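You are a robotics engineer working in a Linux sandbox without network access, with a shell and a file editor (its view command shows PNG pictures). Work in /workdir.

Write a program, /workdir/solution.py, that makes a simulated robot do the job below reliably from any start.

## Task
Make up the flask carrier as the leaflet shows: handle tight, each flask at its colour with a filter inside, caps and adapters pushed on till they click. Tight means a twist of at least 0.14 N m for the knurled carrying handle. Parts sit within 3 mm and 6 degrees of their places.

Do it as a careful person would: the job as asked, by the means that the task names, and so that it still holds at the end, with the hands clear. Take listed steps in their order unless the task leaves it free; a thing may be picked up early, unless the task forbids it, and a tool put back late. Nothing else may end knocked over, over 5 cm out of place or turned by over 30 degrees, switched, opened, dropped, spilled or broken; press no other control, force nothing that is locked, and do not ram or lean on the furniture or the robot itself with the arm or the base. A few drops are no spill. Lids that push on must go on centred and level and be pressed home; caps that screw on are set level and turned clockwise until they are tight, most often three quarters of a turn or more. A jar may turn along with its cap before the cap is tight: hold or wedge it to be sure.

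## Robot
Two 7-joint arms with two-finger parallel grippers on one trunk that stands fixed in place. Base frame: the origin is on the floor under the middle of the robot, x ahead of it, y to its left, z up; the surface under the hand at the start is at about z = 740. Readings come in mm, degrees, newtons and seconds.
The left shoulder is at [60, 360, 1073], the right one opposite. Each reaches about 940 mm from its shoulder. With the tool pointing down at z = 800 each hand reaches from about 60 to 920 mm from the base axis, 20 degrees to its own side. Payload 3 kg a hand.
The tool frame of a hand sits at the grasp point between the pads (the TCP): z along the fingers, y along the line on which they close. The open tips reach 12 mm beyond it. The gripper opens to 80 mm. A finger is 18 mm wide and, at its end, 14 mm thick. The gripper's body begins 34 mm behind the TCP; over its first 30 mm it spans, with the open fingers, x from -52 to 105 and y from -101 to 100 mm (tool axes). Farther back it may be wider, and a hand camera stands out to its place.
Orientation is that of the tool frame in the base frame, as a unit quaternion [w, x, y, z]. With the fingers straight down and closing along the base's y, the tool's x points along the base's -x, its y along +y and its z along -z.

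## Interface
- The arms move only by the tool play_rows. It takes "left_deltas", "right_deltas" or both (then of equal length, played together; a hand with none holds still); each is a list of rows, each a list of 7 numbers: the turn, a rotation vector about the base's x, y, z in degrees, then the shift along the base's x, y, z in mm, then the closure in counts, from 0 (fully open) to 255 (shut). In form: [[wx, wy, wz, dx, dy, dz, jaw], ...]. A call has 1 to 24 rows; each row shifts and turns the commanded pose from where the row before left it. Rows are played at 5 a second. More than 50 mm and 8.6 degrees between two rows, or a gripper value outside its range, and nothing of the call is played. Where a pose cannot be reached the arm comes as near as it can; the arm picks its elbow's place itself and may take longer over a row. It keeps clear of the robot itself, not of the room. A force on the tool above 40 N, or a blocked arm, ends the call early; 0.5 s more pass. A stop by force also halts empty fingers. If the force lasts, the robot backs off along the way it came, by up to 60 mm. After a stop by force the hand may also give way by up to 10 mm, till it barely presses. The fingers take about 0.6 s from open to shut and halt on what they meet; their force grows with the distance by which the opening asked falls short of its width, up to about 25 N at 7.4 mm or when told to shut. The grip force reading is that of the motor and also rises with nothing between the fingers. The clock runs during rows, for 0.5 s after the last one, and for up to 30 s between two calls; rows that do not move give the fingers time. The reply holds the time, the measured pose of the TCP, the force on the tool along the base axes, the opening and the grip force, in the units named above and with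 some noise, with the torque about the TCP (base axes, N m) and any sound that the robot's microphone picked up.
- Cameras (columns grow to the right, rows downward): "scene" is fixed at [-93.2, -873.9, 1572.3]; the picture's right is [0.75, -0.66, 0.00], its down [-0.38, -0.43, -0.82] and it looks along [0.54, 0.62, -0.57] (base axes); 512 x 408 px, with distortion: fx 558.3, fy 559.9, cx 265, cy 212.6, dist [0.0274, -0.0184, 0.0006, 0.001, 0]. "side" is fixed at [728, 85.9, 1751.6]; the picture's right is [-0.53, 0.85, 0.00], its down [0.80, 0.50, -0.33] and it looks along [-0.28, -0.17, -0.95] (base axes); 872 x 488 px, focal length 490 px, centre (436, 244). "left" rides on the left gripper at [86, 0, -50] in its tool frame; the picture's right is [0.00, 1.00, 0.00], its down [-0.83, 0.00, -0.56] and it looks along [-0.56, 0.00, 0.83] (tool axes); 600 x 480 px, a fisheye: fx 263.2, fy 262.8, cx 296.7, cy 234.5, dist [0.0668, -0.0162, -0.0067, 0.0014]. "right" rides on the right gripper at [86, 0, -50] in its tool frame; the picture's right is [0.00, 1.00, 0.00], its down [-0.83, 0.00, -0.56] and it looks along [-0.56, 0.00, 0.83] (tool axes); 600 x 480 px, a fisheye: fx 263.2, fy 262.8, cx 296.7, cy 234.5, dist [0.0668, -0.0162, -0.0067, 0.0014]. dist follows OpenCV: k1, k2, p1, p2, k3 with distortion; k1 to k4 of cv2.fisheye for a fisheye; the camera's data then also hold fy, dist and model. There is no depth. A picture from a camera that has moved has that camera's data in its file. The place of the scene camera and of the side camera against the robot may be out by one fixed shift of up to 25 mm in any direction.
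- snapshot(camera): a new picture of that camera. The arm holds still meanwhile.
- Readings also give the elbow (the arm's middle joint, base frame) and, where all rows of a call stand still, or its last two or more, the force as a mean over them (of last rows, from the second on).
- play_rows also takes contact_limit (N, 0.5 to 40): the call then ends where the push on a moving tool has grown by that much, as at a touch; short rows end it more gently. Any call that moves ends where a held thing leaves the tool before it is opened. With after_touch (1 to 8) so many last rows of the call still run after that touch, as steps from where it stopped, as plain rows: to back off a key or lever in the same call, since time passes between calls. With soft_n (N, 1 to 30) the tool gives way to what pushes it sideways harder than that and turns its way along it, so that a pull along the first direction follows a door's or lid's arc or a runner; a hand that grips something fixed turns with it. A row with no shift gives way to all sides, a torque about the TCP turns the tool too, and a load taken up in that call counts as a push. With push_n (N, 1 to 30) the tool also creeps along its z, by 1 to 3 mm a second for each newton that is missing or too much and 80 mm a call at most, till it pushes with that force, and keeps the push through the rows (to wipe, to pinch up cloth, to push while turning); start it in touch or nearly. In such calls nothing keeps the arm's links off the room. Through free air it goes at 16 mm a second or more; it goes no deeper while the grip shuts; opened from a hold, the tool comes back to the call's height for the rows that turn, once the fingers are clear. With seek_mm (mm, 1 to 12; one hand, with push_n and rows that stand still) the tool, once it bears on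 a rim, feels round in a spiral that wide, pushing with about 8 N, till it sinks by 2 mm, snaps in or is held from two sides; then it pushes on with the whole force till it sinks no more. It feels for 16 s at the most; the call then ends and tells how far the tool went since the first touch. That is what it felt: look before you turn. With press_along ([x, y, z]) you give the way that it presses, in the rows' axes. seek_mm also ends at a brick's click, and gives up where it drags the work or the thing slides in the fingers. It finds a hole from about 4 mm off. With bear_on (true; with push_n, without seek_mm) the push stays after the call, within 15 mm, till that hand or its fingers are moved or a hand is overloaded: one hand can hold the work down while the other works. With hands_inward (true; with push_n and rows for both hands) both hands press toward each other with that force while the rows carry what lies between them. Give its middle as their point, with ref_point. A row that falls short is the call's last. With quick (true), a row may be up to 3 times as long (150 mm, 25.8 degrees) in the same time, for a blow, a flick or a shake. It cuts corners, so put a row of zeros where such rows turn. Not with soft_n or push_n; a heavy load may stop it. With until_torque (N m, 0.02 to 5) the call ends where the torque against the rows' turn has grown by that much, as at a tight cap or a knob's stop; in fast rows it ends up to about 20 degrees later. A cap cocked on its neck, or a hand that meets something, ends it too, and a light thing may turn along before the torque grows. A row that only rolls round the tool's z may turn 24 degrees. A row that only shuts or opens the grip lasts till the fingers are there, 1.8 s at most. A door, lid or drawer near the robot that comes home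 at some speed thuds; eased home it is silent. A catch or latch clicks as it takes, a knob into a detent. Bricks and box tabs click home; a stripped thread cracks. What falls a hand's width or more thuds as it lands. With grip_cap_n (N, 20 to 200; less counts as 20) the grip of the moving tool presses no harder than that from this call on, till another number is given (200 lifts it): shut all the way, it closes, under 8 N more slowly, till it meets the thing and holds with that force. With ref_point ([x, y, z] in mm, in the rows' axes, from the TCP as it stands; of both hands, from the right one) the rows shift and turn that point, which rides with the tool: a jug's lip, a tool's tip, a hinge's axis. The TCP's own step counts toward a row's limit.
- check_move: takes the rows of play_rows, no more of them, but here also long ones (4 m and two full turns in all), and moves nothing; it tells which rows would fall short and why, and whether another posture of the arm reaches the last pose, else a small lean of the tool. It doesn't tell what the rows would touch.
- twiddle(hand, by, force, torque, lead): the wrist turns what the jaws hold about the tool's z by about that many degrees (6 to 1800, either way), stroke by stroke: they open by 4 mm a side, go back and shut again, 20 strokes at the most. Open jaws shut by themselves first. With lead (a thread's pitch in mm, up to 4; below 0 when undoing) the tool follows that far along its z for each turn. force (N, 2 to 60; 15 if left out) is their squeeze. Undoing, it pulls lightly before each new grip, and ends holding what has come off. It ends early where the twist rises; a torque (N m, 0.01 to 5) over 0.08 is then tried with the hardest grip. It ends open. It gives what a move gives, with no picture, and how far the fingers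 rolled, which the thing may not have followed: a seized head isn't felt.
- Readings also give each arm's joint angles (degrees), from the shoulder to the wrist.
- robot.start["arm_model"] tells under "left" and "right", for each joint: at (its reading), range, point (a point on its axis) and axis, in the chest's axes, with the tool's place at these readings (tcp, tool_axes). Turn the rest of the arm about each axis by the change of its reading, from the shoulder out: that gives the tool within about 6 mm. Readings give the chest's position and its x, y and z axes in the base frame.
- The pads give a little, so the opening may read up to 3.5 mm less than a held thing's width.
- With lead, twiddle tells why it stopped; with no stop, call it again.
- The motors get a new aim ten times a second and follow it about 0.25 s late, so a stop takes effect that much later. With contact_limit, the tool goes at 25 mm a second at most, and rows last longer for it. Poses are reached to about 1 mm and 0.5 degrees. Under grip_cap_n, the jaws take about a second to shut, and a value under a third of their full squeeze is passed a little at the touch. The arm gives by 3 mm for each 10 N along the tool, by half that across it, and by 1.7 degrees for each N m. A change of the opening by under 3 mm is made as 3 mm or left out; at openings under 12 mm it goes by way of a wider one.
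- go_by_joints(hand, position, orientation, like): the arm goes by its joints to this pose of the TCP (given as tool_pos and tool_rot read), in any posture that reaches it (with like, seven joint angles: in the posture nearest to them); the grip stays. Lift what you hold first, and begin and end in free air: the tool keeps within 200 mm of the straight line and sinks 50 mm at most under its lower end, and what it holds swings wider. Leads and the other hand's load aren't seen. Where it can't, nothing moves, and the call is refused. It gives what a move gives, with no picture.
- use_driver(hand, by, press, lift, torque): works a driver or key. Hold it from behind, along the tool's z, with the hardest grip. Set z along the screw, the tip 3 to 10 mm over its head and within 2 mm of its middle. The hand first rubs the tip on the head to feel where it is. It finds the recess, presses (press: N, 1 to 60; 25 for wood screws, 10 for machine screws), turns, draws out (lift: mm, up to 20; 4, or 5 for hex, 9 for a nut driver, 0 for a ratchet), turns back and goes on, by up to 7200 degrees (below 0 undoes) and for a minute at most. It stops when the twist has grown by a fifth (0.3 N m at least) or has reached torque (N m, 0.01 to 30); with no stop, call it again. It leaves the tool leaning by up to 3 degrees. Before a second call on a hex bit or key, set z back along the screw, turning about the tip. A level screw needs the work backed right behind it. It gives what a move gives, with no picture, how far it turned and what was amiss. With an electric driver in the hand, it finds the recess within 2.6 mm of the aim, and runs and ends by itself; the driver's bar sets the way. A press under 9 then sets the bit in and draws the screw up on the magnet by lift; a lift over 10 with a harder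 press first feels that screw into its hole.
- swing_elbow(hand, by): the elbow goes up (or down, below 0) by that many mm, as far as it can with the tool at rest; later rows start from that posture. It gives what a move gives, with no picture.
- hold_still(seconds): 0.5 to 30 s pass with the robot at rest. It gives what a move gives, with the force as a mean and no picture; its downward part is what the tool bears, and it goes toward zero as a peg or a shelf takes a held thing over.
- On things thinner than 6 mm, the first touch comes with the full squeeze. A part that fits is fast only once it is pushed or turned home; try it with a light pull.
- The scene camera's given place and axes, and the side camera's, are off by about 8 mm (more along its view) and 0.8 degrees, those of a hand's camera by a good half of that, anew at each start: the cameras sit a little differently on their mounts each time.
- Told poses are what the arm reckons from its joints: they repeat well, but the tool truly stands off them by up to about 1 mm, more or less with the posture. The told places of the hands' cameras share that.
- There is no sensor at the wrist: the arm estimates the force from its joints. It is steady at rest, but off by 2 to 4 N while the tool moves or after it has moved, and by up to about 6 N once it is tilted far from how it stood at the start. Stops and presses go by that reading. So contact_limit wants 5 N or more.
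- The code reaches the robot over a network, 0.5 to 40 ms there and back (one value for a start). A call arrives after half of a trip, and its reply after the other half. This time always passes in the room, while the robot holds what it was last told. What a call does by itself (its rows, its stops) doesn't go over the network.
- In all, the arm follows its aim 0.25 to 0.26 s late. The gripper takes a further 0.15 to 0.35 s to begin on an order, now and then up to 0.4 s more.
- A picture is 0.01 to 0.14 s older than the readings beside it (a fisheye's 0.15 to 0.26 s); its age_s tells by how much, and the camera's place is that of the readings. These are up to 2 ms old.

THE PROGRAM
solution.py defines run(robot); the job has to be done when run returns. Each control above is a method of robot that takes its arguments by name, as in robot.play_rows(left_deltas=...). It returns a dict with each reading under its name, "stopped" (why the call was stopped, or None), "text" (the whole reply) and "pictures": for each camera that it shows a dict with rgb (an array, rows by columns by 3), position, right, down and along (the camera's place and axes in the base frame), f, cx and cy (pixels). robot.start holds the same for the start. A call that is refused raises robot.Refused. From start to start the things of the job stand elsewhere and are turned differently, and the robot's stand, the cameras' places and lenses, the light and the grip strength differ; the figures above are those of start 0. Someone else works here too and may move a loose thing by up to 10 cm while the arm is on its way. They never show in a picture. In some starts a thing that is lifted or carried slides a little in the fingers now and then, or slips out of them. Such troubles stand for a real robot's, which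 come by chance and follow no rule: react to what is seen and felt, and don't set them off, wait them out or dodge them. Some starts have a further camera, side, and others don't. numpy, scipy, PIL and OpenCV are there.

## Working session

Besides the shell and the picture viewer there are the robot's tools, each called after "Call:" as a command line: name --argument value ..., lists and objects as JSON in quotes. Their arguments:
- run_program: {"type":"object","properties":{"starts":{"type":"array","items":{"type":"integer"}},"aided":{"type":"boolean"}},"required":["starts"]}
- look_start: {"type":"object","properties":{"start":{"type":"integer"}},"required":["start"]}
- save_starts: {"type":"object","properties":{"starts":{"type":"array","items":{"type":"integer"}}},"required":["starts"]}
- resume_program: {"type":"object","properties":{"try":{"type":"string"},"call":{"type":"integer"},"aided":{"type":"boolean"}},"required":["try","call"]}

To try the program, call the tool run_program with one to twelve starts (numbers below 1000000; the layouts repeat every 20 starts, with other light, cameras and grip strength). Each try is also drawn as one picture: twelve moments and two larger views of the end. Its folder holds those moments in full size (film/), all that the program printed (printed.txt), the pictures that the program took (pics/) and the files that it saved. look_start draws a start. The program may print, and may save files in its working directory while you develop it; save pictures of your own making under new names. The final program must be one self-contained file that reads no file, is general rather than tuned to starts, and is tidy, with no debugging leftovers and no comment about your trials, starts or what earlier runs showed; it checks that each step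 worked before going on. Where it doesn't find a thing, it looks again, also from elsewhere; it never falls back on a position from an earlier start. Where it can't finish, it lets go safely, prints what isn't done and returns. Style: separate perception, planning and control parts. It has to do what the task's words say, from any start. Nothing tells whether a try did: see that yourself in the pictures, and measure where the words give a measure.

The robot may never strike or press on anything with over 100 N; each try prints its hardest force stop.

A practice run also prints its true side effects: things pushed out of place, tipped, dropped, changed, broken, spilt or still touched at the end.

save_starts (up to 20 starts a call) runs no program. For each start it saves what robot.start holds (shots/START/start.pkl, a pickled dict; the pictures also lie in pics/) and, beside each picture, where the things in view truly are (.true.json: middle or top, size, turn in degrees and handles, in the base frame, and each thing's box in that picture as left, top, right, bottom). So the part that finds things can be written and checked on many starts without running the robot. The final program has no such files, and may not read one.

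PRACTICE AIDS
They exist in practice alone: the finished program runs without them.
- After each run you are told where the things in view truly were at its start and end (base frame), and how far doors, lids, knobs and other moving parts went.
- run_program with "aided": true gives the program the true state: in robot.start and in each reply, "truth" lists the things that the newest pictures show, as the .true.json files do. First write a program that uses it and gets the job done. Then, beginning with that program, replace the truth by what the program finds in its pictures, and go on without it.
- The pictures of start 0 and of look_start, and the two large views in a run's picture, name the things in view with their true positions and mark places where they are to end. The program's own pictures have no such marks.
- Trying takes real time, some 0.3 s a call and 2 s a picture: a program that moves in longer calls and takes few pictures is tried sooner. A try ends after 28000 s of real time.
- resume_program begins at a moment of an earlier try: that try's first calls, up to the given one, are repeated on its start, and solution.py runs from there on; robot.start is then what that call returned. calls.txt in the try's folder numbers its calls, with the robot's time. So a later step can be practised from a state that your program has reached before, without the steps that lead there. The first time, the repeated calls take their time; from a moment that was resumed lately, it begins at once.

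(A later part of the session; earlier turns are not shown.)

```bash
cd /workdir; ls; wc -l src/*; cat build.sh; cat src/a_geometry.py src/b_models.py
```

```text
build.sh
dbg.py
dev_common.py
dv.py
explore1.py
lib.py
pics
rp.py
runs
shots
solution.py
src
st.py
start0
sub.py
t1.py
t10.py
t11.py
t2.py
t3.py
t4.py
t5.py
t5b.py
t6.py
t7.py
t8.py
t9.py
u1.py
v
xlib.py
  103 src/a_geometry.py
  298 src/b_models.py
  355 src/c_perception.py
  176 src/d_scene.py
  338 src/e_planning.py
  193 src/f_control.py
  314 src/g_job.py
  140 src/z_debug.py
 1917 total
#!/bin/bash
# build.sh final | build.sh dev ["python lines"]
cd /workdir
cat src/[a-h]_*.py > lib.py
cat lib.py src/z_debug.py > dbg.py
if [ "$1" = final ]; then cp lib.py solution.py; elif [ -n "$1" ]; then cp dbg.py solution.py; echo "$2" >> solution.py; fi
true
"""Makes up the flask carrier: handle, flasks, filters, caps and adapters, in the leaflet's order.

Lengths are in mm, angles in degrees, forces in N. A pose is a 4 x 4 matrix in the base frame.
The file has five parts: geometry and models, perception, planning, control, and the job itself.
"""
import itertools
from dataclasses import dataclass

import cv2
import numpy as np
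from scipy.spatial import cKDTree
from scipy.spatial.transform import Rotation, Slerp

# ======================================================================================
# Geometry
# ======================================================================================

X, Y, Z = np.eye(3)
DOWN = np.diag([-1.0, 1.0, -1.0])  # the tool pointing down, with its camera toward the robot


def unit(v):
    return v / (np.linalg.norm(v, axis=-1, keepdims=True) + 1e-12)


def turn(axis, degrees):
    return cv2.Rodrigues(np.asarray(axis, float) * np.radians(degrees))[0]


def rotation_vector(R):
    return Rotation.from_matrix(R).as_rotvec(degrees=True)


def angle_between(a, b):
    return np.degrees(np.arctan2(np.linalg.norm(np.cross(a, b), axis=-1), np.sum(a * b, axis=-1)))


def swing(a, b):
    """The least rotation that takes direction a to direction b."""
    return turn(unit(np.cross(a, b)), angle_between(a, b))


def heading(v):
    return np.degrees(np.arctan2(v[..., 1], v[..., 0]))


def wrap(degrees, middle=0.0):
    return (degrees - middle + 180) % 360 - 180 + middle


def pose(position=(0, 0, 0), R=np.eye(3)):
    T = np.eye(4)
    T[:3, :3], T[:3, 3] = R, position
    return T


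def inverse(T):
    return np.linalg.inv(T)


def rigid(T):
    """The true pose that is nearest to a slightly stretched one."""
    left, _, right = np.linalg.svd(T[:3, :3])
    return pose(T[:3, 3], left @ right)


def apply(T, points):
    return points @ T[:3, :3].T + T[:3, 3]


def shifted(T, by):
    return pose(T[:3, 3] + by, T[:3, :3])


def close(A, B, mm, degrees):
    return np.linalg.norm(A[:3, 3] - B[:3, 3]) < mm and np.linalg.norm(rotation_vector(A[:3, :3] @ B[:3, :3].T)) < degrees


def twist(step):
    """The pose given by a shift (first three numbers) and a rotation vector (last three)."""
    return pose(step[:3], turn(step[3:], 1.0))


def spread(start, end, spacing):
    """Evenly spread points between two ends, each in the middle of its stretch."""
    count = max(1, round(float(np.linalg.norm(end - start)) / spacing))
    return start + (np.arange(count)[:, None] + 0.5) / count * (end - start)


def spokes(axis, radius, spacing):
    """Unit vectors round an axis whose ends lie about so far apart on a circle of this radius."""
    count = max(8, round(2 * np.pi * radius / spacing))
    angles = (np.arange(count)[:, None] + 0.5) * 2 * np.pi / count
    first = unit(np.cross(axis, X if abs(axis[0]) < 0.9 else Y))
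    return np.cos(angles) * first + np.sin(angles) * np.cross(axis, first)


def grid(low, high, spacing):
    """All points of a regular grid that fills a rectangle."""
    axes = [np.arange(a, b + spacing / 2, spacing) for a, b in zip(low, high)]
    return np.stack(np.meshgrid(*axes, indexing="ij"), -1).reshape(-1, len(axes))


# ======================================================================================
# Models of the things and of the hand
# ======================================================================================

TABLE_Z = 740.0
SHEET = 6.0  # thickness of the mat and of the tray
COLOURS = ("red", "blue", "yellow", "green")
WELL_X = dict(zip(COLOURS, (-108.0, -48.0, 48.0, 108.0)))  # along the carrier


class Rod:
    """A cylinder from a to b. Rims says which of its ends show as edges."""

    def __init__(self, a, b, radius, finish=None, rims=(True, True)):
        self.a, self.b = (np.array(p, float) if np.ndim(p) else p * Z for p in (a, b))
        self.radius, self.finish, self.rims = radius, finish, rims
        self.axis, self.length = unit(self.b - self.a), np.linalg.norm(self.b - self.a)

    def creases(self, spacing):
        return [Ring(end, self.radius, self.axis).creases(spacing)[0]
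                for end, shown in zip((self.a, self.b), self.rims) if shown]

    def outline(self, eye, spacing, streaks):
        """The two lines along which the sight from the eye grazes the wall."""
        middle = spread(self.a, self.b, spacing)
        toward = eye - self.a - (eye - self.a) @ self.axis * self.axis
        cosine = self.radius / max(np.linalg.norm(toward), self.radius)
        front, side = unit(toward) * cosine, np.cross(self.axis, unit(toward)) * np.sqrt(1 - cosine ** 2)
        along = np.broadcast_to(self.axis, middle.shape)
        lines = [front - side, front + side]
        if streaks and self.finish == "polished":
            lines += [unit(unit(toward) + across * side) for across in (-0.6, 0, 0.6)]
        return [(middle + self.radius * line, along) for line in lines]

    def skin(self, spacing):
        out = spokes(self.axis, self.radius, spacing)
        wall = spread(self.a, self.b, spacing)[:, None] + self.radius * out
        ends = [end + r * spokes(self.axis, r, spacing) for end in (self.a, self.b)
                for r in np.arange(self.radius, 1, -spacing)]
        return np.vstack([wall.reshape(-1, 3)] + ends)

    def holds(self, points):
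        along = (points - self.a) @ self.axis
        off_axis = np.linalg.norm(points - self.a - along[:, None] * self.axis, axis=1)
        return (along > 0) & (along < self.length) & (off_axis < self.radius)

    def hides(self, eye, points, inset):
        """Whether the rod, made smaller by the inset, lies between the eye and each point."""
        ray, origin = points - eye, eye - self.a
        ray_z, origin_z = ray @ self.axis + 1e-9, origin @ self.axis
        a = np.sum(ray * ray, axis=1) - ray_z ** 2 + 1e-9
        b = ray @ origin - ray_z * origin_z
        square = b * b - a * (origin @ origin - origin_z ** 2 - (self.radius - inset) ** 2)
        root = np.sqrt(np.maximum(square, 0))
        ends = (inset - origin_z) / ray_z, (self.length - inset - origin_z) / ray_z
        enter = np.maximum(np.maximum((-b - root) / a, np.minimum(*ends)), 0)
        leave = np.minimum(np.minimum((-b + root) / a, np.maximum(*ends)), 1)
        return enter < leave


class Box:
    """A box along the axes of its thing. Of its edges, those round the top are looked for."""

    finish = None

    def __init__(self, xs, ys, zs):
        self.low, self.high = np.sort(np.array([xs, ys, zs], float), axis=1).T

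    def creases(self, spacing):
        (x0, y0, _), (x1, y1, z) = self.low, self.high
        corners = np.array([[x0, y0, z], [x1, y0, z], [x1, y1, z], [x0, y1, z]])
        sides = [(spread(a, b, 2 * spacing), unit(b - a)) for a, b in zip(corners, np.roll(corners, -1, 0))]
        return [(points, np.broadcast_to(along, points.shape)) for points, along in sides]

    def outline(self, eye, spacing, streaks):
        return []

    def skin(self, spacing):
        axes = [np.linspace(a, b, int((b - a) / spacing) + 2) for a, b in zip(self.low, self.high)]
        points = np.stack(np.meshgrid(*axes), -1).reshape(-1, 3)
        return points[((points == self.low) | (points == self.high)).any(axis=1)]

    def holds(self, points):
        return ((points > self.low) & (points < self.high)).all(axis=1)

    def hides(self, eye, points, inset):
        ray = points - eye + 1e-9
        first, second = (self.low + inset - eye) / ray, (self.high - inset - eye) / ray
        enter = np.maximum(np.minimum(first, second).max(axis=1), 0)
        return enter < np.minimum(np.maximum(first, second).min(axis=1), 1)


class Ring:
    """A circular edge on a surface: the rim of a hole or the border of a colour."""

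    def __init__(self, centre, radius, axis=Z):
        self.centre = np.array(centre, float) if np.ndim(centre) else centre * Z
        self.radius, self.axis = radius, axis

    def creases(self, spacing):
        out = spokes(self.axis, self.radius, spacing)
        return [(self.centre + self.radius * out, np.cross(self.axis, out))]


class Shape:
    """A rigid thing in its own frame: solids, rings on them, and marks of colour as (paint, points)."""

    def __init__(self, solids, rings=(), marks=(), spacing=3.0):
        self.solids, self.marks, self.spacing = solids, marks, spacing
        self.creases = [edge for item in (*solids, *rings) for edge in item.creases(spacing)]
        self.skin = np.vstack([s.skin(1.5 * spacing) for s in solids])
        self.middle = (self.skin.min(axis=0) + self.skin.max(axis=0)) / 2
        self.reach = np.linalg.norm(self.skin - self.middle, axis=1).max()

    def hides(self, eye, points, inset=0.3, through_glass=True):
        hidden = np.zeros(len(points), bool)
        for solid in self.solids:
            if not (through_glass and solid.finish == "glass"):
                hidden |= solid.hides(eye, points, inset)
        return hidden

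    def contour(self, eye, streaks=False):
        """Points on the edges that the eye sees, and the edges' directions there.

        Streaks adds the lines of light and dark that run along polished tubes.
        """
        edges = self.creases + [edge for s in self.solids for edge in s.outline(eye, self.spacing, streaks)]
        points, directions = (np.vstack(column) for column in zip(*edges))
        seen = ~self.hides(eye, points)
        return points[seen], directions[seen]


def band(paint, radius, heights, x=0.0):
    """A mark of colour: circles of one radius at some heights."""
    return paint, np.vstack([(x, 0, z) + radius * spokes(Z, radius, 10.0) for z in heights])


def flask_shape(colour):
    return Shape([Rod(0, 48, 19.8, "glass", (False, False)), Rod(48, 73, 20),
                  Rod(73, 86, 19.8, "glass", (False, False)), Rod(93, 106, 15.5, "glass", (False, True))],
                 [Ring(106, 14)], [band(colour, 20, (54, 60, 66))])


KNEE, LEAN = 47 * Z, turn(X, -45) @ Z  # an adapter rises from its tip to the knee, then leans toward its y


def adapter_shape():
    path = [0 * Z, KNEE - 9 * Z, KNEE + 9 * LEAN, KNEE + 45.3 * LEAN]
    tube = [Rod(a, b, 6, "polished", (i == 0, False)) for i, (a, b) in enumerate(zip(path, path[1:]))]
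    wall = np.vstack([spread(rod.a, rod.b, 7.0) + 6 * side for rod in tube for side in spokes(rod.axis, 6, 5.0)])
    return Shape(tube + [Rod(path[-1], KNEE + 48.5 * LEAN, 9.7, "polished")], marks=[("warm", wall)], spacing=2.5)


CARRIER = Shape([Box((-142, 142), (-33.2, 33.2), (0, 36))],
                [Ring((x, 0, 36.3), r) for x in WELL_X.values() for r in (21.5, 26.5)] + [Ring(36, 5.2)],
                [band("pale " + colour, 24.5, [36.3], x) for colour, x in WELL_X.items()], spacing=4.0)
ADAPTER_HOLES = [np.array((x, y, SHEET)) for x in (11.0, 73.0) for y in (-42.0, 42.0)]  # their floors, on the tray
HANDLE_HOLE = np.array((112.0, 0.0, 12.0))
TRAY = Shape([Box((-133, 133), (-73.5, 73.5), (0, SHEET)), Box((-7, 127), (-60, 60), (SHEET, 26))],
             [Ring(hole + 20 * Z, 7) for hole in ADAPTER_HOLES], spacing=3.5)
MAT = Shape([Box((-134, 134), (-79, 79), (0, SHEET))],
            marks=[("mat", grid((-120, -70, SHEET), (120, 70, SHEET), 35.0))], spacing=4.0)
LEAFLET = Shape([Box((0, 297), (-210, 210), (-3, 0))], marks=[("warm", grid((15, -195, 0), (150, 195, 0), 26.0))],
                spacing=6.0)
HANDLE = Shape([Rod(0, 14, 3.8), Rod(14, 18, 7.8), Rod(18, 123, 4.8, None, (False, False)),
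                Rod(123, 143.5, 12.8), Rod(125, 141.5, 14.5, None, (False, False))],
               marks=[band("black", 14.5, (128, 138)), band("black", 8, [143.5])])
FLASKS = {colour: flask_shape(colour) for colour in COLOURS}
FILTER = Shape([Rod(0, 7.5, 13, None, (False, False)), Rod(7.5, 15, 15)], [Ring(15, 11)],
               [band("white", 13, [15]), band("white", 13, [7.5])], spacing=2.5)
CAP = Shape([Rod(0, 26.5, 23.6), Rod(26.5, 45.3, 11.6)], [Ring(45.3, 6.8)],
            [band("brown", 23.6, (8, 20)), band("brown", 18, [26.5]), band("brown", 11.6, [37])])
ADAPTER = adapter_shape()
FLANGE = Shape(ADAPTER.solids[-1:], spacing=1.5)
END_FOR_END = pose(KNEE) @ pose(R=turn(unit(LEAN - Z), 180)) @ pose(-KNEE)  # only the flange tells these two apart
HAND_BODY = [Box((-22, 22), (-102, 102), (-45, -34)), Box((-31, 31), (-102, 102), (-100, -45)),
             Box((-52, -30), (-20, 20), (-88, -44)), Box((25, 80), (-14, 14), (-102, -68)),
             Box((-48, 48), (-55, 55), (-260, -97))]
HAND_CAMERA = Box((72, 112), (-22, 22), (-90, -48))
HAND_CAMERA_AT = np.array([86.0, 0.0, -50.0])


def pad_edges(opening, half=8.85, back=-5.5, tip=9.2, thick=8.4):
    """Points on the crisp edges of the two black pads, and their directions, in the tool frame."""
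    lines = np.array([[(half, 1, tip), (half, thick + 2, tip)], [(-half, 0, back), (-half, thick - 1, back)],
                      [(half, thick, back + 1), (half, thick, tip - 1)],
                      [(1 - half, thick, back), (half - 1, thick, back)]]) + opening / 2 * Y
    lines = np.vstack([lines, lines * (1, -1, 1)])
    points = np.linspace(lines[:, 0], lines[:, 1], 10, axis=1)
    return points.reshape(-1, 3), np.repeat(unit(lines[:, 1] - lines[:, 0]), 10, axis=0)


def fingers(opening):
    """Both fingers as boxes in the tool frame."""
    steps = ((9, 0, 14, (-9, 12)), (10, 2, 20, (-20, -9)), (10.5, 6, 27, (-36, -20)))
    return [Box((-half, half), (side * (opening / 2 + inner), side * (opening / 2 + outer)), zs)
            for half, inner, outer, zs in steps for side in (-1, 1)]


def yaws(step, low=0, high=360):
    return [turn(Z, angle) for angle in np.arange(low, high, step)]


def lying(tilt, step):
    return [R @ turn(Y, tilt) for R in yaws(step)]


@dataclass(frozen=True, eq=False)
class Grip:
    """A way to pinch a part round one of its axes. Tilt 0 takes it from above, 90 from the side."""
    point: np.ndarray  # on that axis, between the pads
    axis: np.ndarray
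    width: float
    tilt: float
    cost: float
    spins: tuple = tuple(range(0, 360, 15))  # round the axis; at 0 the fingers close along the part's x
    depth: float = 0.0  # how far beyond the TCP the point lies

    def tool(self, spin):
        """The tool's pose in the part's frame."""
        R = swing(Z, self.axis) @ turn(Z, spin + 90) @ turn(Y, -self.tilt) @ DOWN
        return pose(self.point - self.depth * R[:, 2], R)


def top_grips(floor, width, tilts, **options):
    """Grips from above whose fingertips end at the height of the floor."""
    def height(tilt):
        return floor + 12 * np.cos(np.radians(tilt)) + 9 * abs(np.sin(np.radians(tilt)))
    return [Grip(height(tilt) * Z, Z, width, tilt, cost, **options) for tilt, cost in tilts.items()]


def side_grips(point, axis, width, cost, spins=(0, 180)):
    return [Grip(point, axis, width, tilt, cost + depth / 4 + abs(abs(tilt) - 90) / 8, spins, depth)
            for tilt in (90, -90, 70, -70, 110, -110) for depth in (0.0, 4.0, 6.0, 7.5)]


@dataclass(frozen=True, eq=False)
class Kind:
    """A sort of part: how it looks and lies, how it may be held, and how it sits on the carrier."""
    name: str
    shape: Shape
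    sure: float  # the quality from which it counts as seen
    rests: list  # groups of orientations in which it may lie, the likeliest first
    seating_grips: list  # with these it can be put in its place
    other_grips: list  # with these it can only be moved or handed over
    seat: float  # height of its origin over the bench when in place
    entry: float  # how far above that it first meets what takes it
    fastening: str  # "rests", "clicks" or "screws"
    spare: float = 0.0  # it is let go this far above its seat
    squash: float = 0.0  # a soft part is pinched by only this share of its width, so that it stays round


LEANS = {0: 0.0, 12: 0.6, -12: 0.8, 25: 1.5, -25: 2.0, 35: 3.0, -35: 4.0, 45: 5.0, -45: 6.0}
ROLLS = tuple(base + roll for base in (90, 270) for roll in range(-30, 31, 10))
UPRIGHT = [np.eye(3)]
HANDLE_KIND = Kind("handle", HANDLE, 0.24, [lying(86, 6)], top_grips(120, 29.5, {0: 0.0}),
                   side_grips(70 * Z, Z, 9.5, 1) + side_grips(45 * Z, Z, 9.5, 2) + side_grips(132 * Z, Z, 29.5, 4),
                   22.0, 14.0, "screws")
FLASK_KINDS = {colour: Kind(colour + " flask", shape, 0.24, [UPRIGHT, lying(90, 10)], top_grips(94, 30.5, LEANS),
                            side_grips(40 * Z, Z, 39.5, 1) + side_grips(22 * Z, Z, 39.5, 2), 8.0, 28.0, "rests", 0.5)
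               for colour, shape in FLASKS.items()}
FILTER_KIND = Kind("filter", FILTER, 0.38, [UPRIGHT, lying(90, 20)],
                   top_grips(5.5, 29.0, {0: 0.0, 12: 1.5, -12: 1.5, 25: 3.0, -25: 3.0, 45: 6.0, -45: 6.0}),
                   side_grips(9 * Z, Z, 29.0, 1) + [Grip(1 * Z, Z, 28.0, 180, 1.0)], 106.5, 7.5, "rests", 2.5)
CAP_KIND = Kind("cap", CAP, 0.28, [UPRIGHT, lying(90, 15)], top_grips(28, 23.0, LEANS),
                side_grips(37 * Z, Z, 23.0, 1) + side_grips(16 * Z, Z, 47.0, 3), 100.0, 21.5, "clicks", squash=0.1)
ADAPTER_KIND = Kind("adapter", ADAPTER, 0.26, [lying(90, 12) + lying(-90, 12)],
                    top_grips(29, 12.0, {25: 0.0, 15: 1.0, 35: 1.0}, spins=(0,))
                    + top_grips(29, 12.0, {-25: 3.0, -15: 4.0, -35: 4.0}, spins=(180,)),
                    side_grips(10 * Z, Z, 12.0, 1, ROLLS) + side_grips(4 * Z, Z, 12.0, 2, ROLLS)
                    + side_grips(26 * Z, Z, 12.0, 2, ROLLS) + side_grips(KNEE + 22 * LEAN, LEAN, 12.0, 2, ROLLS)
                    + side_grips(KNEE + 34 * LEAN, LEAN, 12.0, 3, ROLLS), 126.0, 20.0, "clicks")


@dataclass(eq=False)
class Thing:
    shape: Shape
    pose: np.ndarray
    kind: Kind = None
    in_hole: bool = False  # it stands in one of the holes of the tray's block

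    @property
    def middle(self):
        return apply(self.pose, self.shape.middle)

    @property
    def skin(self):
        return apply(self.pose, self.shape.skin)

    @property
    def tilt(self):
        return angle_between(self.pose[:3, 2], Z)

    def holds(self, points):
        local = apply(inverse(self.pose), points)
        return np.any([solid.holds(local) for solid in self.shape.solids], axis=0)
```

```bash
cd /workdir; cat src/c_perception.py src/d_scene.py
```

```text
# ======================================================================================
# Perception
# ======================================================================================

DIRECTIONS = 8  # edge directions that the coarse search tells apart
PAINTS = {  # hue, how far it may stray, and the saturation from doubtful to sure
    "red": (2, 12, 0.40, 0.55), "blue": (216, 16, 0.42, 0.56), "yellow": (49, 14, 0.35, 0.55),
    "green": (138, 25, 0.33, 0.46), "brown": (12, 14, 0.18, 0.32), "mat": (208, 14, 0.12, 0.24),
    "pale red": (3, 18, 0.08, 0.22), "pale blue": (217, 16, 0.08, 0.20), "pale yellow": (51, 16, 0.08, 0.20),
    "pale green": (130, 32, 0.05, 0.15)}


class Camera:
    """A hand's fisheye. Mount is how it truly sits, against the place that the robot tells."""

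    def __init__(self, picture):
        self.focal = np.array([picture["f"], picture["fy"]])
        self.centre = np.array([picture["cx"], picture["cy"]])
        self.distortion = np.array(picture["dist"], float)
        self.size = picture["rgb"].shape[1::-1]
        self.mount = np.eye(4)
        width, height = self.size
        pixels = np.stack(np.meshgrid(np.arange(1.5, width, 4), np.arange(1.5, height, 4)), -1)
        flat = cv2.fisheye.undistortPoints(((pixels - self.centre) / self.focal).reshape(-1, 1, 2),
                                           np.eye(3), self.distortion).reshape(-1, 2)
        self.rays = unit(np.column_stack([flat, np.ones(len(flat))]))
        self.in_lens = np.linalg.norm(pixels - self.centre, axis=-1) < 0.485 * width

    def project(self, points):
        """Pixels of points given in the camera's own frame."""
        off_axis = np.hypot(points[..., 0], points[..., 1]) + 1e-9
        theta = np.minimum(np.arctan2(off_axis, points[..., 2]), 1.4)
        k, square = self.distortion, theta * theta
        scale = theta * (1 + square * (k[0] + square * (k[1] + square * (k[2] + square * k[3])))) / off_axis
        return points[..., :2] * scale[..., None] * self.focal + self.centre


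class View:
    """One picture of a hand's camera, with the measures of edge and colour that are drawn from it."""

    def __init__(self, camera, picture, tool, opening):
        self.camera, self.tool, self.opening = camera, tool, opening
        axes = np.column_stack([picture["right"], picture["down"], picture["along"]])
        self.told = pose(picture["position"], Rotation.from_matrix(axes).as_matrix())
        self.rgb = cv2.GaussianBlur(picture["rgb"].astype(np.float32), (0, 0), 0.8)
        self.tensor = self._edge_tensor()
        self.mask_hand()
        self._maps = {}

    def _edge_tensor(self):
        """Per pixel: xx, xy and yy of the colour gradient, and the least square that counts as an edge."""
        light = self.rgb.mean(axis=2, keepdims=True)
        channels = 2 * self.rgb - light
        gx, gy = (cv2.Scharr(channels, cv2.CV_32F, *order, scale=1 / 32) for order in ((1, 0), (0, 1)))
        floor = (0.5 + 0.016 * cv2.blur(light, (5, 5))) ** 2
        return np.dstack([(gx * gx).mean(axis=2), (gx * gy).mean(axis=2), (gy * gy).mean(axis=2), floor])

    def mask_hand(self):
        """Marks the pixels that show the room rather than the hand itself."""
        in_tool = inverse(self.tool) @ self.pose
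        ends = apply(in_tool, 250 * self.camera.rays)
        boxes = HAND_BODY[:2] + fingers(self.opening)
        covered = np.any([box.hides(in_tool[:3, 3], ends, -1.0) for box in boxes], axis=0)
        free = self.camera.in_lens & ~covered.reshape(self.camera.in_lens.shape)
        free[[0, -1]] = free[:, [0, -1]] = False
        self.free = cv2.resize(free.astype(np.uint8), self.camera.size, interpolation=cv2.INTER_NEAREST) > 0

    @property
    def pose(self):
        return self.told @ self.camera.mount

    @property
    def eye(self):
        return self.pose[:3, 3]

    def project(self, points):
        return self.camera.project(apply(inverse(self.pose), points))

    def index(self, pixels):
        """Where pixels lie in a flattened picture; those outside it go to its border."""
        width, height = self.camera.size
        whole = np.clip(pixels + 0.5, 0, (width - 1, height - 1)).astype(np.int32)
        return whole[..., 1] * width + whole[..., 0]

    def pixels_per_mm(self, points):
        return self.camera.focal[0] / np.linalg.norm(points.mean(axis=0) - self.eye)

    def hidden(self, points, others):
        """Whether points lie behind one of the other things."""
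        hidden = np.zeros(len(points), bool)
        if len(points):
            sight, eye = points - self.eye, self.eye
            for other in others:
                toward = other.middle - eye
                nearest = np.clip(sight @ toward / np.sum(sight * sight, axis=1), 0, 1)[:, None] * sight
                if np.linalg.norm(nearest - toward, axis=1).min() < other.shape.reach:
                    back = inverse(other.pose)
                    hidden |= other.shape.hides(apply(back, eye), apply(back, points), 0.5)
        return hidden

    def shows(self, points, others=()):
        """Whether points are in the picture and not behind the hand or one of the other things."""
        return self.free.ravel()[self.index(self.project(points))] & ~self.hidden(points, others)

    def normals(self, points, directions):
        along = unit(self.project(points + 0.5 * directions) - self.project(points - 0.5 * directions))
        return np.column_stack([-along[:, 1], along[:, 0]])

    def edge_maps(self):
        """For each direction of the normal, how clearly an edge lies at or next to each pixel."""
        if "edges" not in self._maps:
            angles = np.arange(DIRECTIONS) * np.pi / DIRECTIONS
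            layers = [edge_strength(self.tensor, np.float32(np.cos(a)), np.float32(np.sin(a)))[1] for a in angles]
            self._maps["edges"] = np.array([cv2.GaussianBlur(layer, (0, 0), 1.0).ravel() for layer in layers], np.float16)
        return self._maps["edges"]

    def paint_map(self, paint):
        """How well (0 to 1) each pixel matches a paint."""
        if paint not in self._maps:
            hue, saturation, value = cv2.split(cv2.cvtColor(self.rgb, cv2.COLOR_RGB2HSV))
            if paint == "black":
                match = ramp(value / np.median(value[self.free]), 0.67, 0.45)
            elif paint == "white":
                match = ramp(saturation, 0.28, 0.17)
            elif paint == "warm":  # steel and paper, against the cool colours of the bench and the block
                match = ramp(3 * self.rgb[..., 0] / (self.rgb.sum(axis=2) + 1), 0.93, 0.985)
            else:
                middle, stray, doubtful, sure = PAINTS[paint]
                match = ramp(np.abs(wrap(hue - middle)) / stray, 1.25, 0.75) * ramp(saturation, doubtful, sure)
            self._maps[paint] = match.ravel().astype(np.float16)
        return self._maps[paint]

    def edge_layers(self, points, directions):
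        normals = self.normals(points, directions)
        return np.round(heading(normals) * DIRECTIONS / 180).astype(int) % DIRECTIONS

    def edge_peaks(self, pixels, normals, reach):
        """The edges that cross each normal within reach: their offsets in pixels and their strengths."""
        steps = np.arange(-reach - 1, reach + 2)
        spots = (pixels[:, None] + steps[:, None] * normals[:, None]).astype(np.float32)
        tensor = cv2.remap(self.tensor, spots, None, cv2.INTER_LINEAR, borderMode=cv2.BORDER_REPLICATE)
        across, strength = edge_strength(tensor, normals[:, :1], normals[:, 1:])
        size = np.sqrt(across)
        before, here, after = size[:, :-2], size[:, 1:-1], size[:, 2:]
        peak = (here > before) & (here >= after)
        offsets = steps[1:-1] + peak * (after - before) / (2 * np.maximum(2 * here - before - after, 1e-6))
        return offsets, peak * strength[:, 1:-1] * np.sqrt(here / (size.max(axis=1, keepdims=True) + 1e-6))


def ramp(value, zero, one):
    return np.clip((value - zero) / (one - zero), 0, 1)


def edge_strength(tensor, nx, ny):
    """The squared gradient along a normal, and how clearly (0 to 1) that is an edge of this direction."""
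    xx, xy, yy, floor = np.moveaxis(tensor, -1, 0)
    across = np.maximum(xx * nx * nx + 2 * xy * nx * ny + yy * ny * ny, 0)
    return across, across / (across + 4 * (xx + yy - across) + floor)


def edge_equations(view, points, directions, blur):
    """Matches model edges to the picture's edges within about blur pixels.

    Gives a function that tells how far each point crosses its edge for a small shift and turn in a given
    frame, how far it has to go, and the weight of that match.
    """
    pixels, normals = view.project(points), view.normals(points, directions)
    offsets, strengths = view.edge_peaks(pixels, normals, int(np.ceil(2.5 * blur)) + 1)
    votes = strengths ** 2 * np.exp(-0.5 * (offsets / blur) ** 2)
    total = votes.sum(axis=1)
    error = (votes * offsets).sum(axis=1) / (total + 1e-9)
    per_mm = np.sum((view.project(points[:, None] + 0.05 * np.eye(3)) - pixels[:, None]) * normals[:, None], 2) / 0.05

    def slopes(frame):
        per_degree = np.radians(np.cross(points - frame[:3, 3], per_mm))
        return np.hstack([per_mm @ frame[:3, :3], per_degree @ frame[:3, :3]])

    return slopes, error, total / (total + 0.1) / (1 + blur ** 2)


def visible_contour(view, shape, T, others=()):
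    points, directions = shape.contour(apply(inverse(T), view.eye))
    points, directions = apply(T, points), directions @ T[:3, :3].T
    shown = view.shows(points, others)
    return points[shown], directions[shown]


def visible_marks(view, shape, T, others=()):
    """The shape's marks of colour, with only the points that the camera sees."""
    eye = apply(inverse(T), view.eye)
    marks = [(paint, apply(T, points[~shape.hides(eye, points, 0.05)])) for paint, points in shape.marks]
    return [(paint, points[view.shows(points, others)]) for paint, points in marks]


def likeness(edge, colour):
    return edge * (0.25 + 0.75 * colour)


def share_seen(view, shape, T, others=()):
    whole = shape.contour(apply(inverse(T), view.eye))[0]
    return view.shows(apply(T, whole), others).mean()


def quality(shape, T, views, others=()):
    """How well (0 to 1) the pictures show the shape at this pose."""
    edges, colours = [np.zeros(0)], []
    for view in views:
        points, directions = visible_contour(view, shape, T, others)
        if len(points) < 8:
            continue
        within = max(1.2, 0.8 * view.pixels_per_mm(points))
        offsets, strengths = view.edge_peaks(view.project(points), view.normals(points, directions), int(2 * within) + 1)
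        edges.append((strengths * np.exp(-0.5 * (offsets / within) ** 2)).max(axis=1))
        for paint, spots in visible_marks(view, shape, T, others):
            colours.extend(view.paint_map(paint)[view.index(view.project(spots))])
    edges = np.concatenate(edges)
    enough = 0.35 * min(len(views), 3) * len(shape.contour(apply(inverse(T), views[0].eye))[0])
    return likeness(edges.sum() / max(len(edges), enough), np.mean(colours, dtype=float) if colours else 1.0)


class Probes:
    """Points on a shape at which the pictures are sampled to rate, roughly but fast, many poses near one pose."""

    def __init__(self, shape, T, views, count, others=()):
        self.sets, self.count, self.painted = [], count, bool(shape.marks)
        for view in views:
            points, directions = shape.contour(apply(inverse(T), view.eye), streaks=True)
            points, directions = apply(T, points), directions @ T[:3, :3].T
            chosen = self._pick(view, points, count, others)
            self.sets.append((0, view, points[chosen], view.edge_layers(points[chosen], directions[chosen])))
            for paint, spots in shape.marks:
                spots = apply(T, spots[~shape.hides(apply(inverse(T), view.eye), spots, 0.05)])
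                self.sets.append((1, view, spots[self._pick(view, spots, count // 3 // len(shape.marks) + 1, others)], paint))

    @staticmethod
    def _pick(view, points, count, others):
        chosen = np.unique(np.linspace(0, len(points) - 1, min(count, len(points))).astype(int))
        return chosen[~view.hidden(points[chosen], others)]

    def rate(self, move):
        """Ratings of a batch of poses; move takes points at the first pose to where they lie at each of them."""
        sums, counts = [0.0, 0.0], [0.3 * self.count, 0.1]
        for row, view, points, what in self.sets:
            index = view.index(view.project(move(points)))
            values = view.paint_map(what)[index] if row else view.edge_maps()[what, index]
            free = view.free.ravel()[index]
            sums[row] += (values * free).sum(axis=1, dtype=np.float32)
            counts[row] += free.sum(axis=1)
        return likeness(sums[0] / counts[0], sums[1] / counts[1] if self.painted else 1.0)


def explore(shape, guess, views, slack, frame, others):
    """The best-rated step away from a guess, by drawing ever tighter batches of random steps."""
    random = np.random.default_rng(0)
    probes, origin, axes = Probes(shape, guess, views, 90, others), frame[:3, 3], frame[:3, :3]
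    middle, scatter = np.zeros(6), np.diag(np.square(slack))
    for _ in range(6):
        steps = random.multivariate_normal(middle, scatter, 250)
        turns = Rotation.from_rotvec(steps[:, 3:] @ axes.T, degrees=True).as_matrix().transpose(0, 2, 1)
        ratings = probes.rate(lambda points: (points - origin) @ turns + (origin + steps[:, :3] @ axes.T)[:, None])
        best = steps[np.argsort(0.002 * np.sum(np.square(steps / slack), axis=1) - ratings)[:15]]
        middle, scatter = best.mean(axis=0), 0.8 * np.cov(best.T) + 0.2 * scatter
    return middle


def fit(shape, guess, views, slack, frame=None, others=(), rough=False):
    """The pose near a guess at which the shape's edges lie best on those of the pictures.

    Slack is how far the guess may be off in shift and turn, along the axes of the frame and about its origin.
    A rough guess is first improved by a random search.
    """
    frame = pose(apply(guess, shape.middle)) if frame is None else frame
    prior = np.diag(1 / np.square(slack))
    step = explore(shape, guess, views, slack, frame, others) if rough else np.zeros(6)
    for within in np.geomspace(1.5 if rough else 2.2, 0.5, 7):
        T = frame @ twist(step) @ inverse(frame) @ guess
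        matrix, vector = prior.copy(), -prior @ step
        for view in views:
            points, directions = visible_contour(view, shape, T, others)
            if len(points) < 8:
                continue
            slopes, error, weight = edge_equations(view, points, directions, max(0.8, within * view.pixels_per_mm(points)))
            slopes = slopes(shifted(frame, frame[:3, :3] @ step[:3]))
            weight *= min(0.3, 30 / len(points))  # errors along an edge are not independent
            matrix += slopes.T @ (weight[:, None] * slopes)
            vector += slopes.T @ (weight * error)
        step += 1.3 * np.linalg.solve(matrix, vector)
    return frame @ twist(step) @ inverse(frame) @ guess


def candidates(shape, turns, places, views, most):
    """The likeliest poses of a shape that is turned in one of the given ways and rests on one of the places."""
    tile_of = np.unique((places[:, :2] - places[:, :2].min(axis=0)) // 130, axis=0, return_inverse=True)[1]
    found = []
    for tile, R in itertools.product(np.unique(tile_of), turns):
        here = places[tile_of == tile] - Z * ((shape.skin - shape.middle) @ R[2]).min()
        centre = here.mean(axis=0)
        for count, keep in ((14, max(100, len(here) // 12)), (60, 40)):
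            probes = Probes(shape, pose(centre - R @ shape.middle, R), views, count)
            ratings = probes.rate(lambda points: points + (here - centre)[:, None])
            best = np.argsort(-ratings)[:keep]
            here, ratings = here[best], ratings[best]
        found += [(rating, place, R) for rating, place in zip(ratings, here)]
    kept = []
    for _, place, R in sorted(found, key=lambda entry: -entry[0])[:1500]:
        T = pose(place - R @ shape.middle, R)
        ends = apply(T, shape.skin[[0, -1]])
        if all(np.linalg.norm(ends - other, axis=1).max() > 14 for _, other in kept):
            kept.append((T, ends))
            if len(kept) == most:
                break
    return [T for T, _ in kept]


def find_pads(camera, views):
    """A first guess of how a camera sits on its hand: the shift that brings the pads onto their edges."""
    shifts = grid([-16] * 3, [16] * 3, 1.5)
    score = -0.5 * np.sum(shifts ** 2, axis=1) / 80 ** 2
    for view in views:
        pads, along = pad_edges(view.opening)
        pads, along = apply(view.tool, pads[::2]), along[::2] @ view.tool[:3, :3].T
        pixels = camera.project(apply(inverse(view.told), pads) - shifts[:, None])
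        score += view.edge_maps()[view.edge_layers(pads, along), view.index(pixels)].mean(axis=1) / len(views)
    camera.mount = pose(shifts[np.argmax(score)])
    for view in views:
        view.mask_hand()


def calibrate(camera, views, carrier):
    """Finds how a camera sits on its hand, from its own pads and from the carrier in several views.

    Gives the carrier's pose, which is found along with it.
    """
    prior = np.diag(1 / np.square([5.0] * 3 + [0.5] * 3 + [20.0] * 3))
    frame, flat = pose(carrier[:3, 3]), np.eye(6)[:, [0, 1, 5]]
    total, T = np.concatenate([camera.mount[:3, 3], rotation_vector(camera.mount[:3, :3]), [0, 0, 0]]), carrier
    for blur in np.geomspace(4, 0.8, 16):
        matrix, vector = prior.copy(), -prior @ total
        for view in views:
            pads, along = pad_edges(view.opening)
            sights = [(*visible_contour(view, CARRIER, T), flat, blur),
                      (apply(view.tool, pads), along @ view.tool[:3, :3].T, 0 * flat, min(blur, 2.0))]
            for points, directions, moved, within in sights:
                if len(points) < 8:
                    continue
                slopes, error, weight = edge_equations(view, points, directions, within)
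                slopes = np.hstack([-slopes(view.pose), slopes(frame) @ moved])
                matrix += slopes.T @ (weight[:, None] * slopes)
                vector += slopes.T @ (weight * error)
        total += np.linalg.solve(matrix, vector)
        camera.mount = twist(total[:6])
        T = frame @ twist(flat @ total[6:]) @ inverse(frame) @ carrier
    return T


FLAT = (4, 4, 0.01, 0.01, 0.01, 2)  # slack of a thing that can only slide and turn on the bench
BENCH = np.array([[250.0, -580.0], [930.0, 470.0]])  # where the things of the job may be


def round_about(point, reach):
    """The part of the bench within reach of a point, as its two corners."""
    return np.clip([point[:2] - reach, point[:2] + reach], *BENCH)


def right_way_round(T, views, others):
    """Of an adapter's pose and the same turned end for end, the one whose flange is where the pictures show it."""
    def merit(U):
        flange = fit(FLANGE, U, views, np.ones(6), pose(apply(U, FLANGE.middle)), others)
        return quality(ADAPTER, U, views, others) + quality(FLANGE, flange, views, others)
    return max((T, fit(ADAPTER, T @ END_FOR_END, views, (1.5, 1.5, 1, 3, 3, 3), others=others, rough=True)), key=merit)


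class Scene:
    """What is known of the bench: the carrier with what is seated on it, the loose parts, and the rest."""

    def __init__(self):
        self.carrier = self.tray = self.mat = self.leaflet = None
        self.loose = []
        self.seated = {}  # by (kind, colour of the well); the handle's colour is None

    def things(self, *without):
        everything = [self.carrier, self.tray, self.mat, self.leaflet, *self.loose, *self.seated.values()]
        return [thing for thing in everything if thing is not None and thing not in without]

    def loose_of(self, kind):
        return [thing for thing in self.loose if thing.kind is kind]

    def stack(self, colour):
        """What is seated in one well, from the bottom up."""
        return [thing for (_, well), thing in self.seated.items() if well == colour]

    def support(self, kind, colour):
        """The thing that takes a part."""
        if kind is ADAPTER_KIND:
            return self.seated[CAP_KIND, colour]
        return self.seated[FLASK_KINDS[colour], colour] if kind in (FILTER_KIND, CAP_KIND) else self.carrier

    def goal(self, kind, colour):
        """Where a part belongs. Adapters lean away from the carrier's labels."""
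        T, support = self.carrier.pose @ pose((WELL_X.get(colour, 0.0), 0, kind.seat)), self.support(kind, colour)
        if support is not self.carrier:
            T[:2, 3] = apply(support.pose, support.shape.solids[-1].b)[:2]
        return T

    def resting_places(self, corners, spacing):
        """A grid of points on the bench, the mat, the tray and the carrier."""
        places = grid((*corners[0], TABLE_Z), (*corners[1], TABLE_Z), spacing)
        for thing in (self.mat, self.tray, self.carrier):
            for solid in thing.shape.solids if thing else ():
                local = apply(inverse(thing.pose), places)
                local[:, 2] = solid.high[2] - 1
                places[solid.holds(local), 2] = TABLE_Z + solid.high[2]
        return places

    def find_fixture(self, shape, turns, corners, views, sure):
        """The carrier, the tray, the mat or the leaflet, or None."""
        places = grid((*corners[0], TABLE_Z), (*corners[1], TABLE_Z), 6.0 if shape in (CARRIER, LEAFLET) else 4.0)
        poses = [fit(shape, T, views, FLAT, rough=True) for T in candidates(shape, turns, places, views[:2], 4)]
        best = max(poses, key=lambda T: quality(shape, T, views))
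        return Thing(shape, best) if quality(shape, best, views) >= sure else None

    def move_carrier(self, T):
        change = T @ inverse(self.carrier.pose)
        for thing in (self.carrier, *self.seated.values()):
            thing.pose = change @ thing.pose

    def find_carrier(self, views, corners, turns):
        found = self.find_fixture(CARRIER, turns, corners, views, 0.33)
        if found and self.carrier:
            self.move_carrier(found.pose)
        self.carrier = self.carrier or found
        return found is not None

    def confirm_carrier(self, view, held=()):
        """Corrects the carrier's pose by a new view. False if it is not there."""
        others = self.things(self.carrier) + list(held)
        T = fit(CARRIER, self.carrier.pose, [view], (1.5, 1.5, 0.01, 0.01, 0.01, 0.5), others=others)
        if quality(CARRIER, T, [view], others) < 0.3:
            return False
        self.move_carrier(T)
        return True

    def _standing_in_holes(self, kind, views):
        """Parts of this kind that stand in the block's holes, with their qualities."""
        if kind is HANDLE_KIND:
            guesses = [pose(HANDLE_HOLE)]
        else:
            guesses = [pose(hole - X, turn(Y, 4) @ turn(Z, -90)) for hole in ADAPTER_HOLES if kind is ADAPTER_KIND]
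        for guess in guesses if self.tray else ():
            thing = Thing(kind.shape, self.tray.pose @ guess, kind, in_hole=True)
            yield self._refit(thing, views, rough=True), thing

    def _refit(self, thing, views, rough=False, slack=None):
        """Fits a loose part to some views, as far as it can have shifted and turned where it lies."""
        others, frame = self.things(thing), None
        if thing.in_hole:
            slack, frame = (0.7, 0.7, 0.3, 1, 1, 4 if thing.kind is ADAPTER_KIND else 0.01), pose(thing.pose[:3, 3])
        thing.pose = fit(thing.shape, thing.pose, views, slack, frame, others, rough)
        if thing.kind is ADAPTER_KIND and not thing.in_hole:
            thing.pose = right_way_round(thing.pose, views, others)
        return quality(thing.shape, thing.pose, views, others)

    def _lying_about(self, kind, turns, views, corners, count):
        """Parts of this kind that may rest somewhere in one of the given ways, with their qualities."""
        upright = len(turns) == 1
        places = self.resting_places(corners, 2.5 if upright else 4.0)
        tilt = {FILTER_KIND: 12, CAP_KIND: 6}.get(kind, 0.3) if upright else 10
        slack = (2.5, 2.5, 3, tilt, tilt, 0.01 if upright else 6)
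        for T in candidates(kind.shape, turns, places, views[:3 if upright else 2], 4 + 3 * count):
            thing = Thing(kind.shape, T, kind)
            if not self._clashes(thing, 0.4):
                yield self._refit(thing, views, True, slack), thing

    def _clashes(self, thing, share):
        skin = thing.skin
        solid = [other for other in self.things(thing, self.mat) if not (thing.in_hole and other is self.tray)]
        twins = [other for other in self.loose_of(thing.kind) if np.linalg.norm(other.middle - thing.middle) < 16]
        return bool(twins) or any(other.holds(skin).mean() > share for other in solid)

    def discover(self, kind, views, corners, total, ways=None):
        """Adds loose parts of a kind, as some views show them, till there are so many. True if there are."""
        def missing():
            return total - len(self.loose_of(kind))
        for turns in [None] + kind.rests[:ways]:
            if missing() <= 0:
                break
            found = self._lying_about(kind, turns, views, corners, missing()) if turns else self._standing_in_holes(kind, views)
            for merit, thing in sorted(found, key=lambda entry: -entry[0]):
                if missing() > 0 and merit >= kind.sure and not self._clashes(thing, 0.15):
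                    self.loose.append(thing)
        return missing() <= 0

    def confirm(self, thing, views):
        """Corrects a loose part's pose by close views. False if it is no longer there."""
        spin = 0.01 if thing.kind is not ADAPTER_KIND and thing.tilt < 45 else 3
        tilt = 0.2 if thing.kind in FLASK_KINDS.values() and thing.tilt < 10 else 1.5 * len(views)
        trials = []
        for slip, favour in ((1.5, 1.15), (7.0, 1.0)):
            trial = Thing(thing.shape, thing.pose, thing.kind, thing.in_hole)
            self.loose[self.loose.index(thing)] = trial
            merit = self._refit(trial, views, slip > 2, (slip, slip, 0.8 * len(views), tilt, tilt, spin))
            self.loose[self.loose.index(trial)] = thing
            trials.append((merit * favour, merit, trial.pose))
        _, merit, T = max(trials, key=lambda entry: entry[0])
        if merit >= 0.8 * thing.kind.sure:
            thing.pose = T
        return merit >= 0.8 * thing.kind.sure

    def confirm_held(self, thing, grip, *views):
        """Corrects the pose of a part that may have slid or swung between the pads. The first view is its hand's."""
        others, hand, trials = self.things(thing), views[0].tool, []
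        narrowed = views[0].opening / grip.width if thing.kind.squash else 1.0
        squash = hand @ np.diag([1, narrowed, 1, 1]) @ inverse(hand)
        for slack, favour in (((0.3, 0.2, 0.3, 0.3, 0.6, 0.3), 1.2), ((2, 0.3, 5, 1, 8, 1), 1.0)):
            T = fit(thing.shape, squash @ thing.pose, views, slack, hand, others, rough=favour == 1)
            merit = quality(thing.shape, T, views, others)
            trials.append((merit * favour, merit, T))
        _, merit, T = max(trials, key=lambda entry: entry[0])
        thing.pose = rigid(inverse(squash) @ T)
        return merit

    def confirm_seated(self, thing, view, held=()):
        """Corrects a seated part's place in its well by a view. Gives how well it is seen there."""
        others = self.things(thing) + list(held)
        T = fit(thing.shape, thing.pose, [view], (1.2, 1.2, 0.2, 0.2, 0.2, 0.01), others=others)
        merit = quality(thing.shape, T, [view], others)
        if merit >= 0.7 * thing.kind.sure:
            thing.pose = T
        return merit
```

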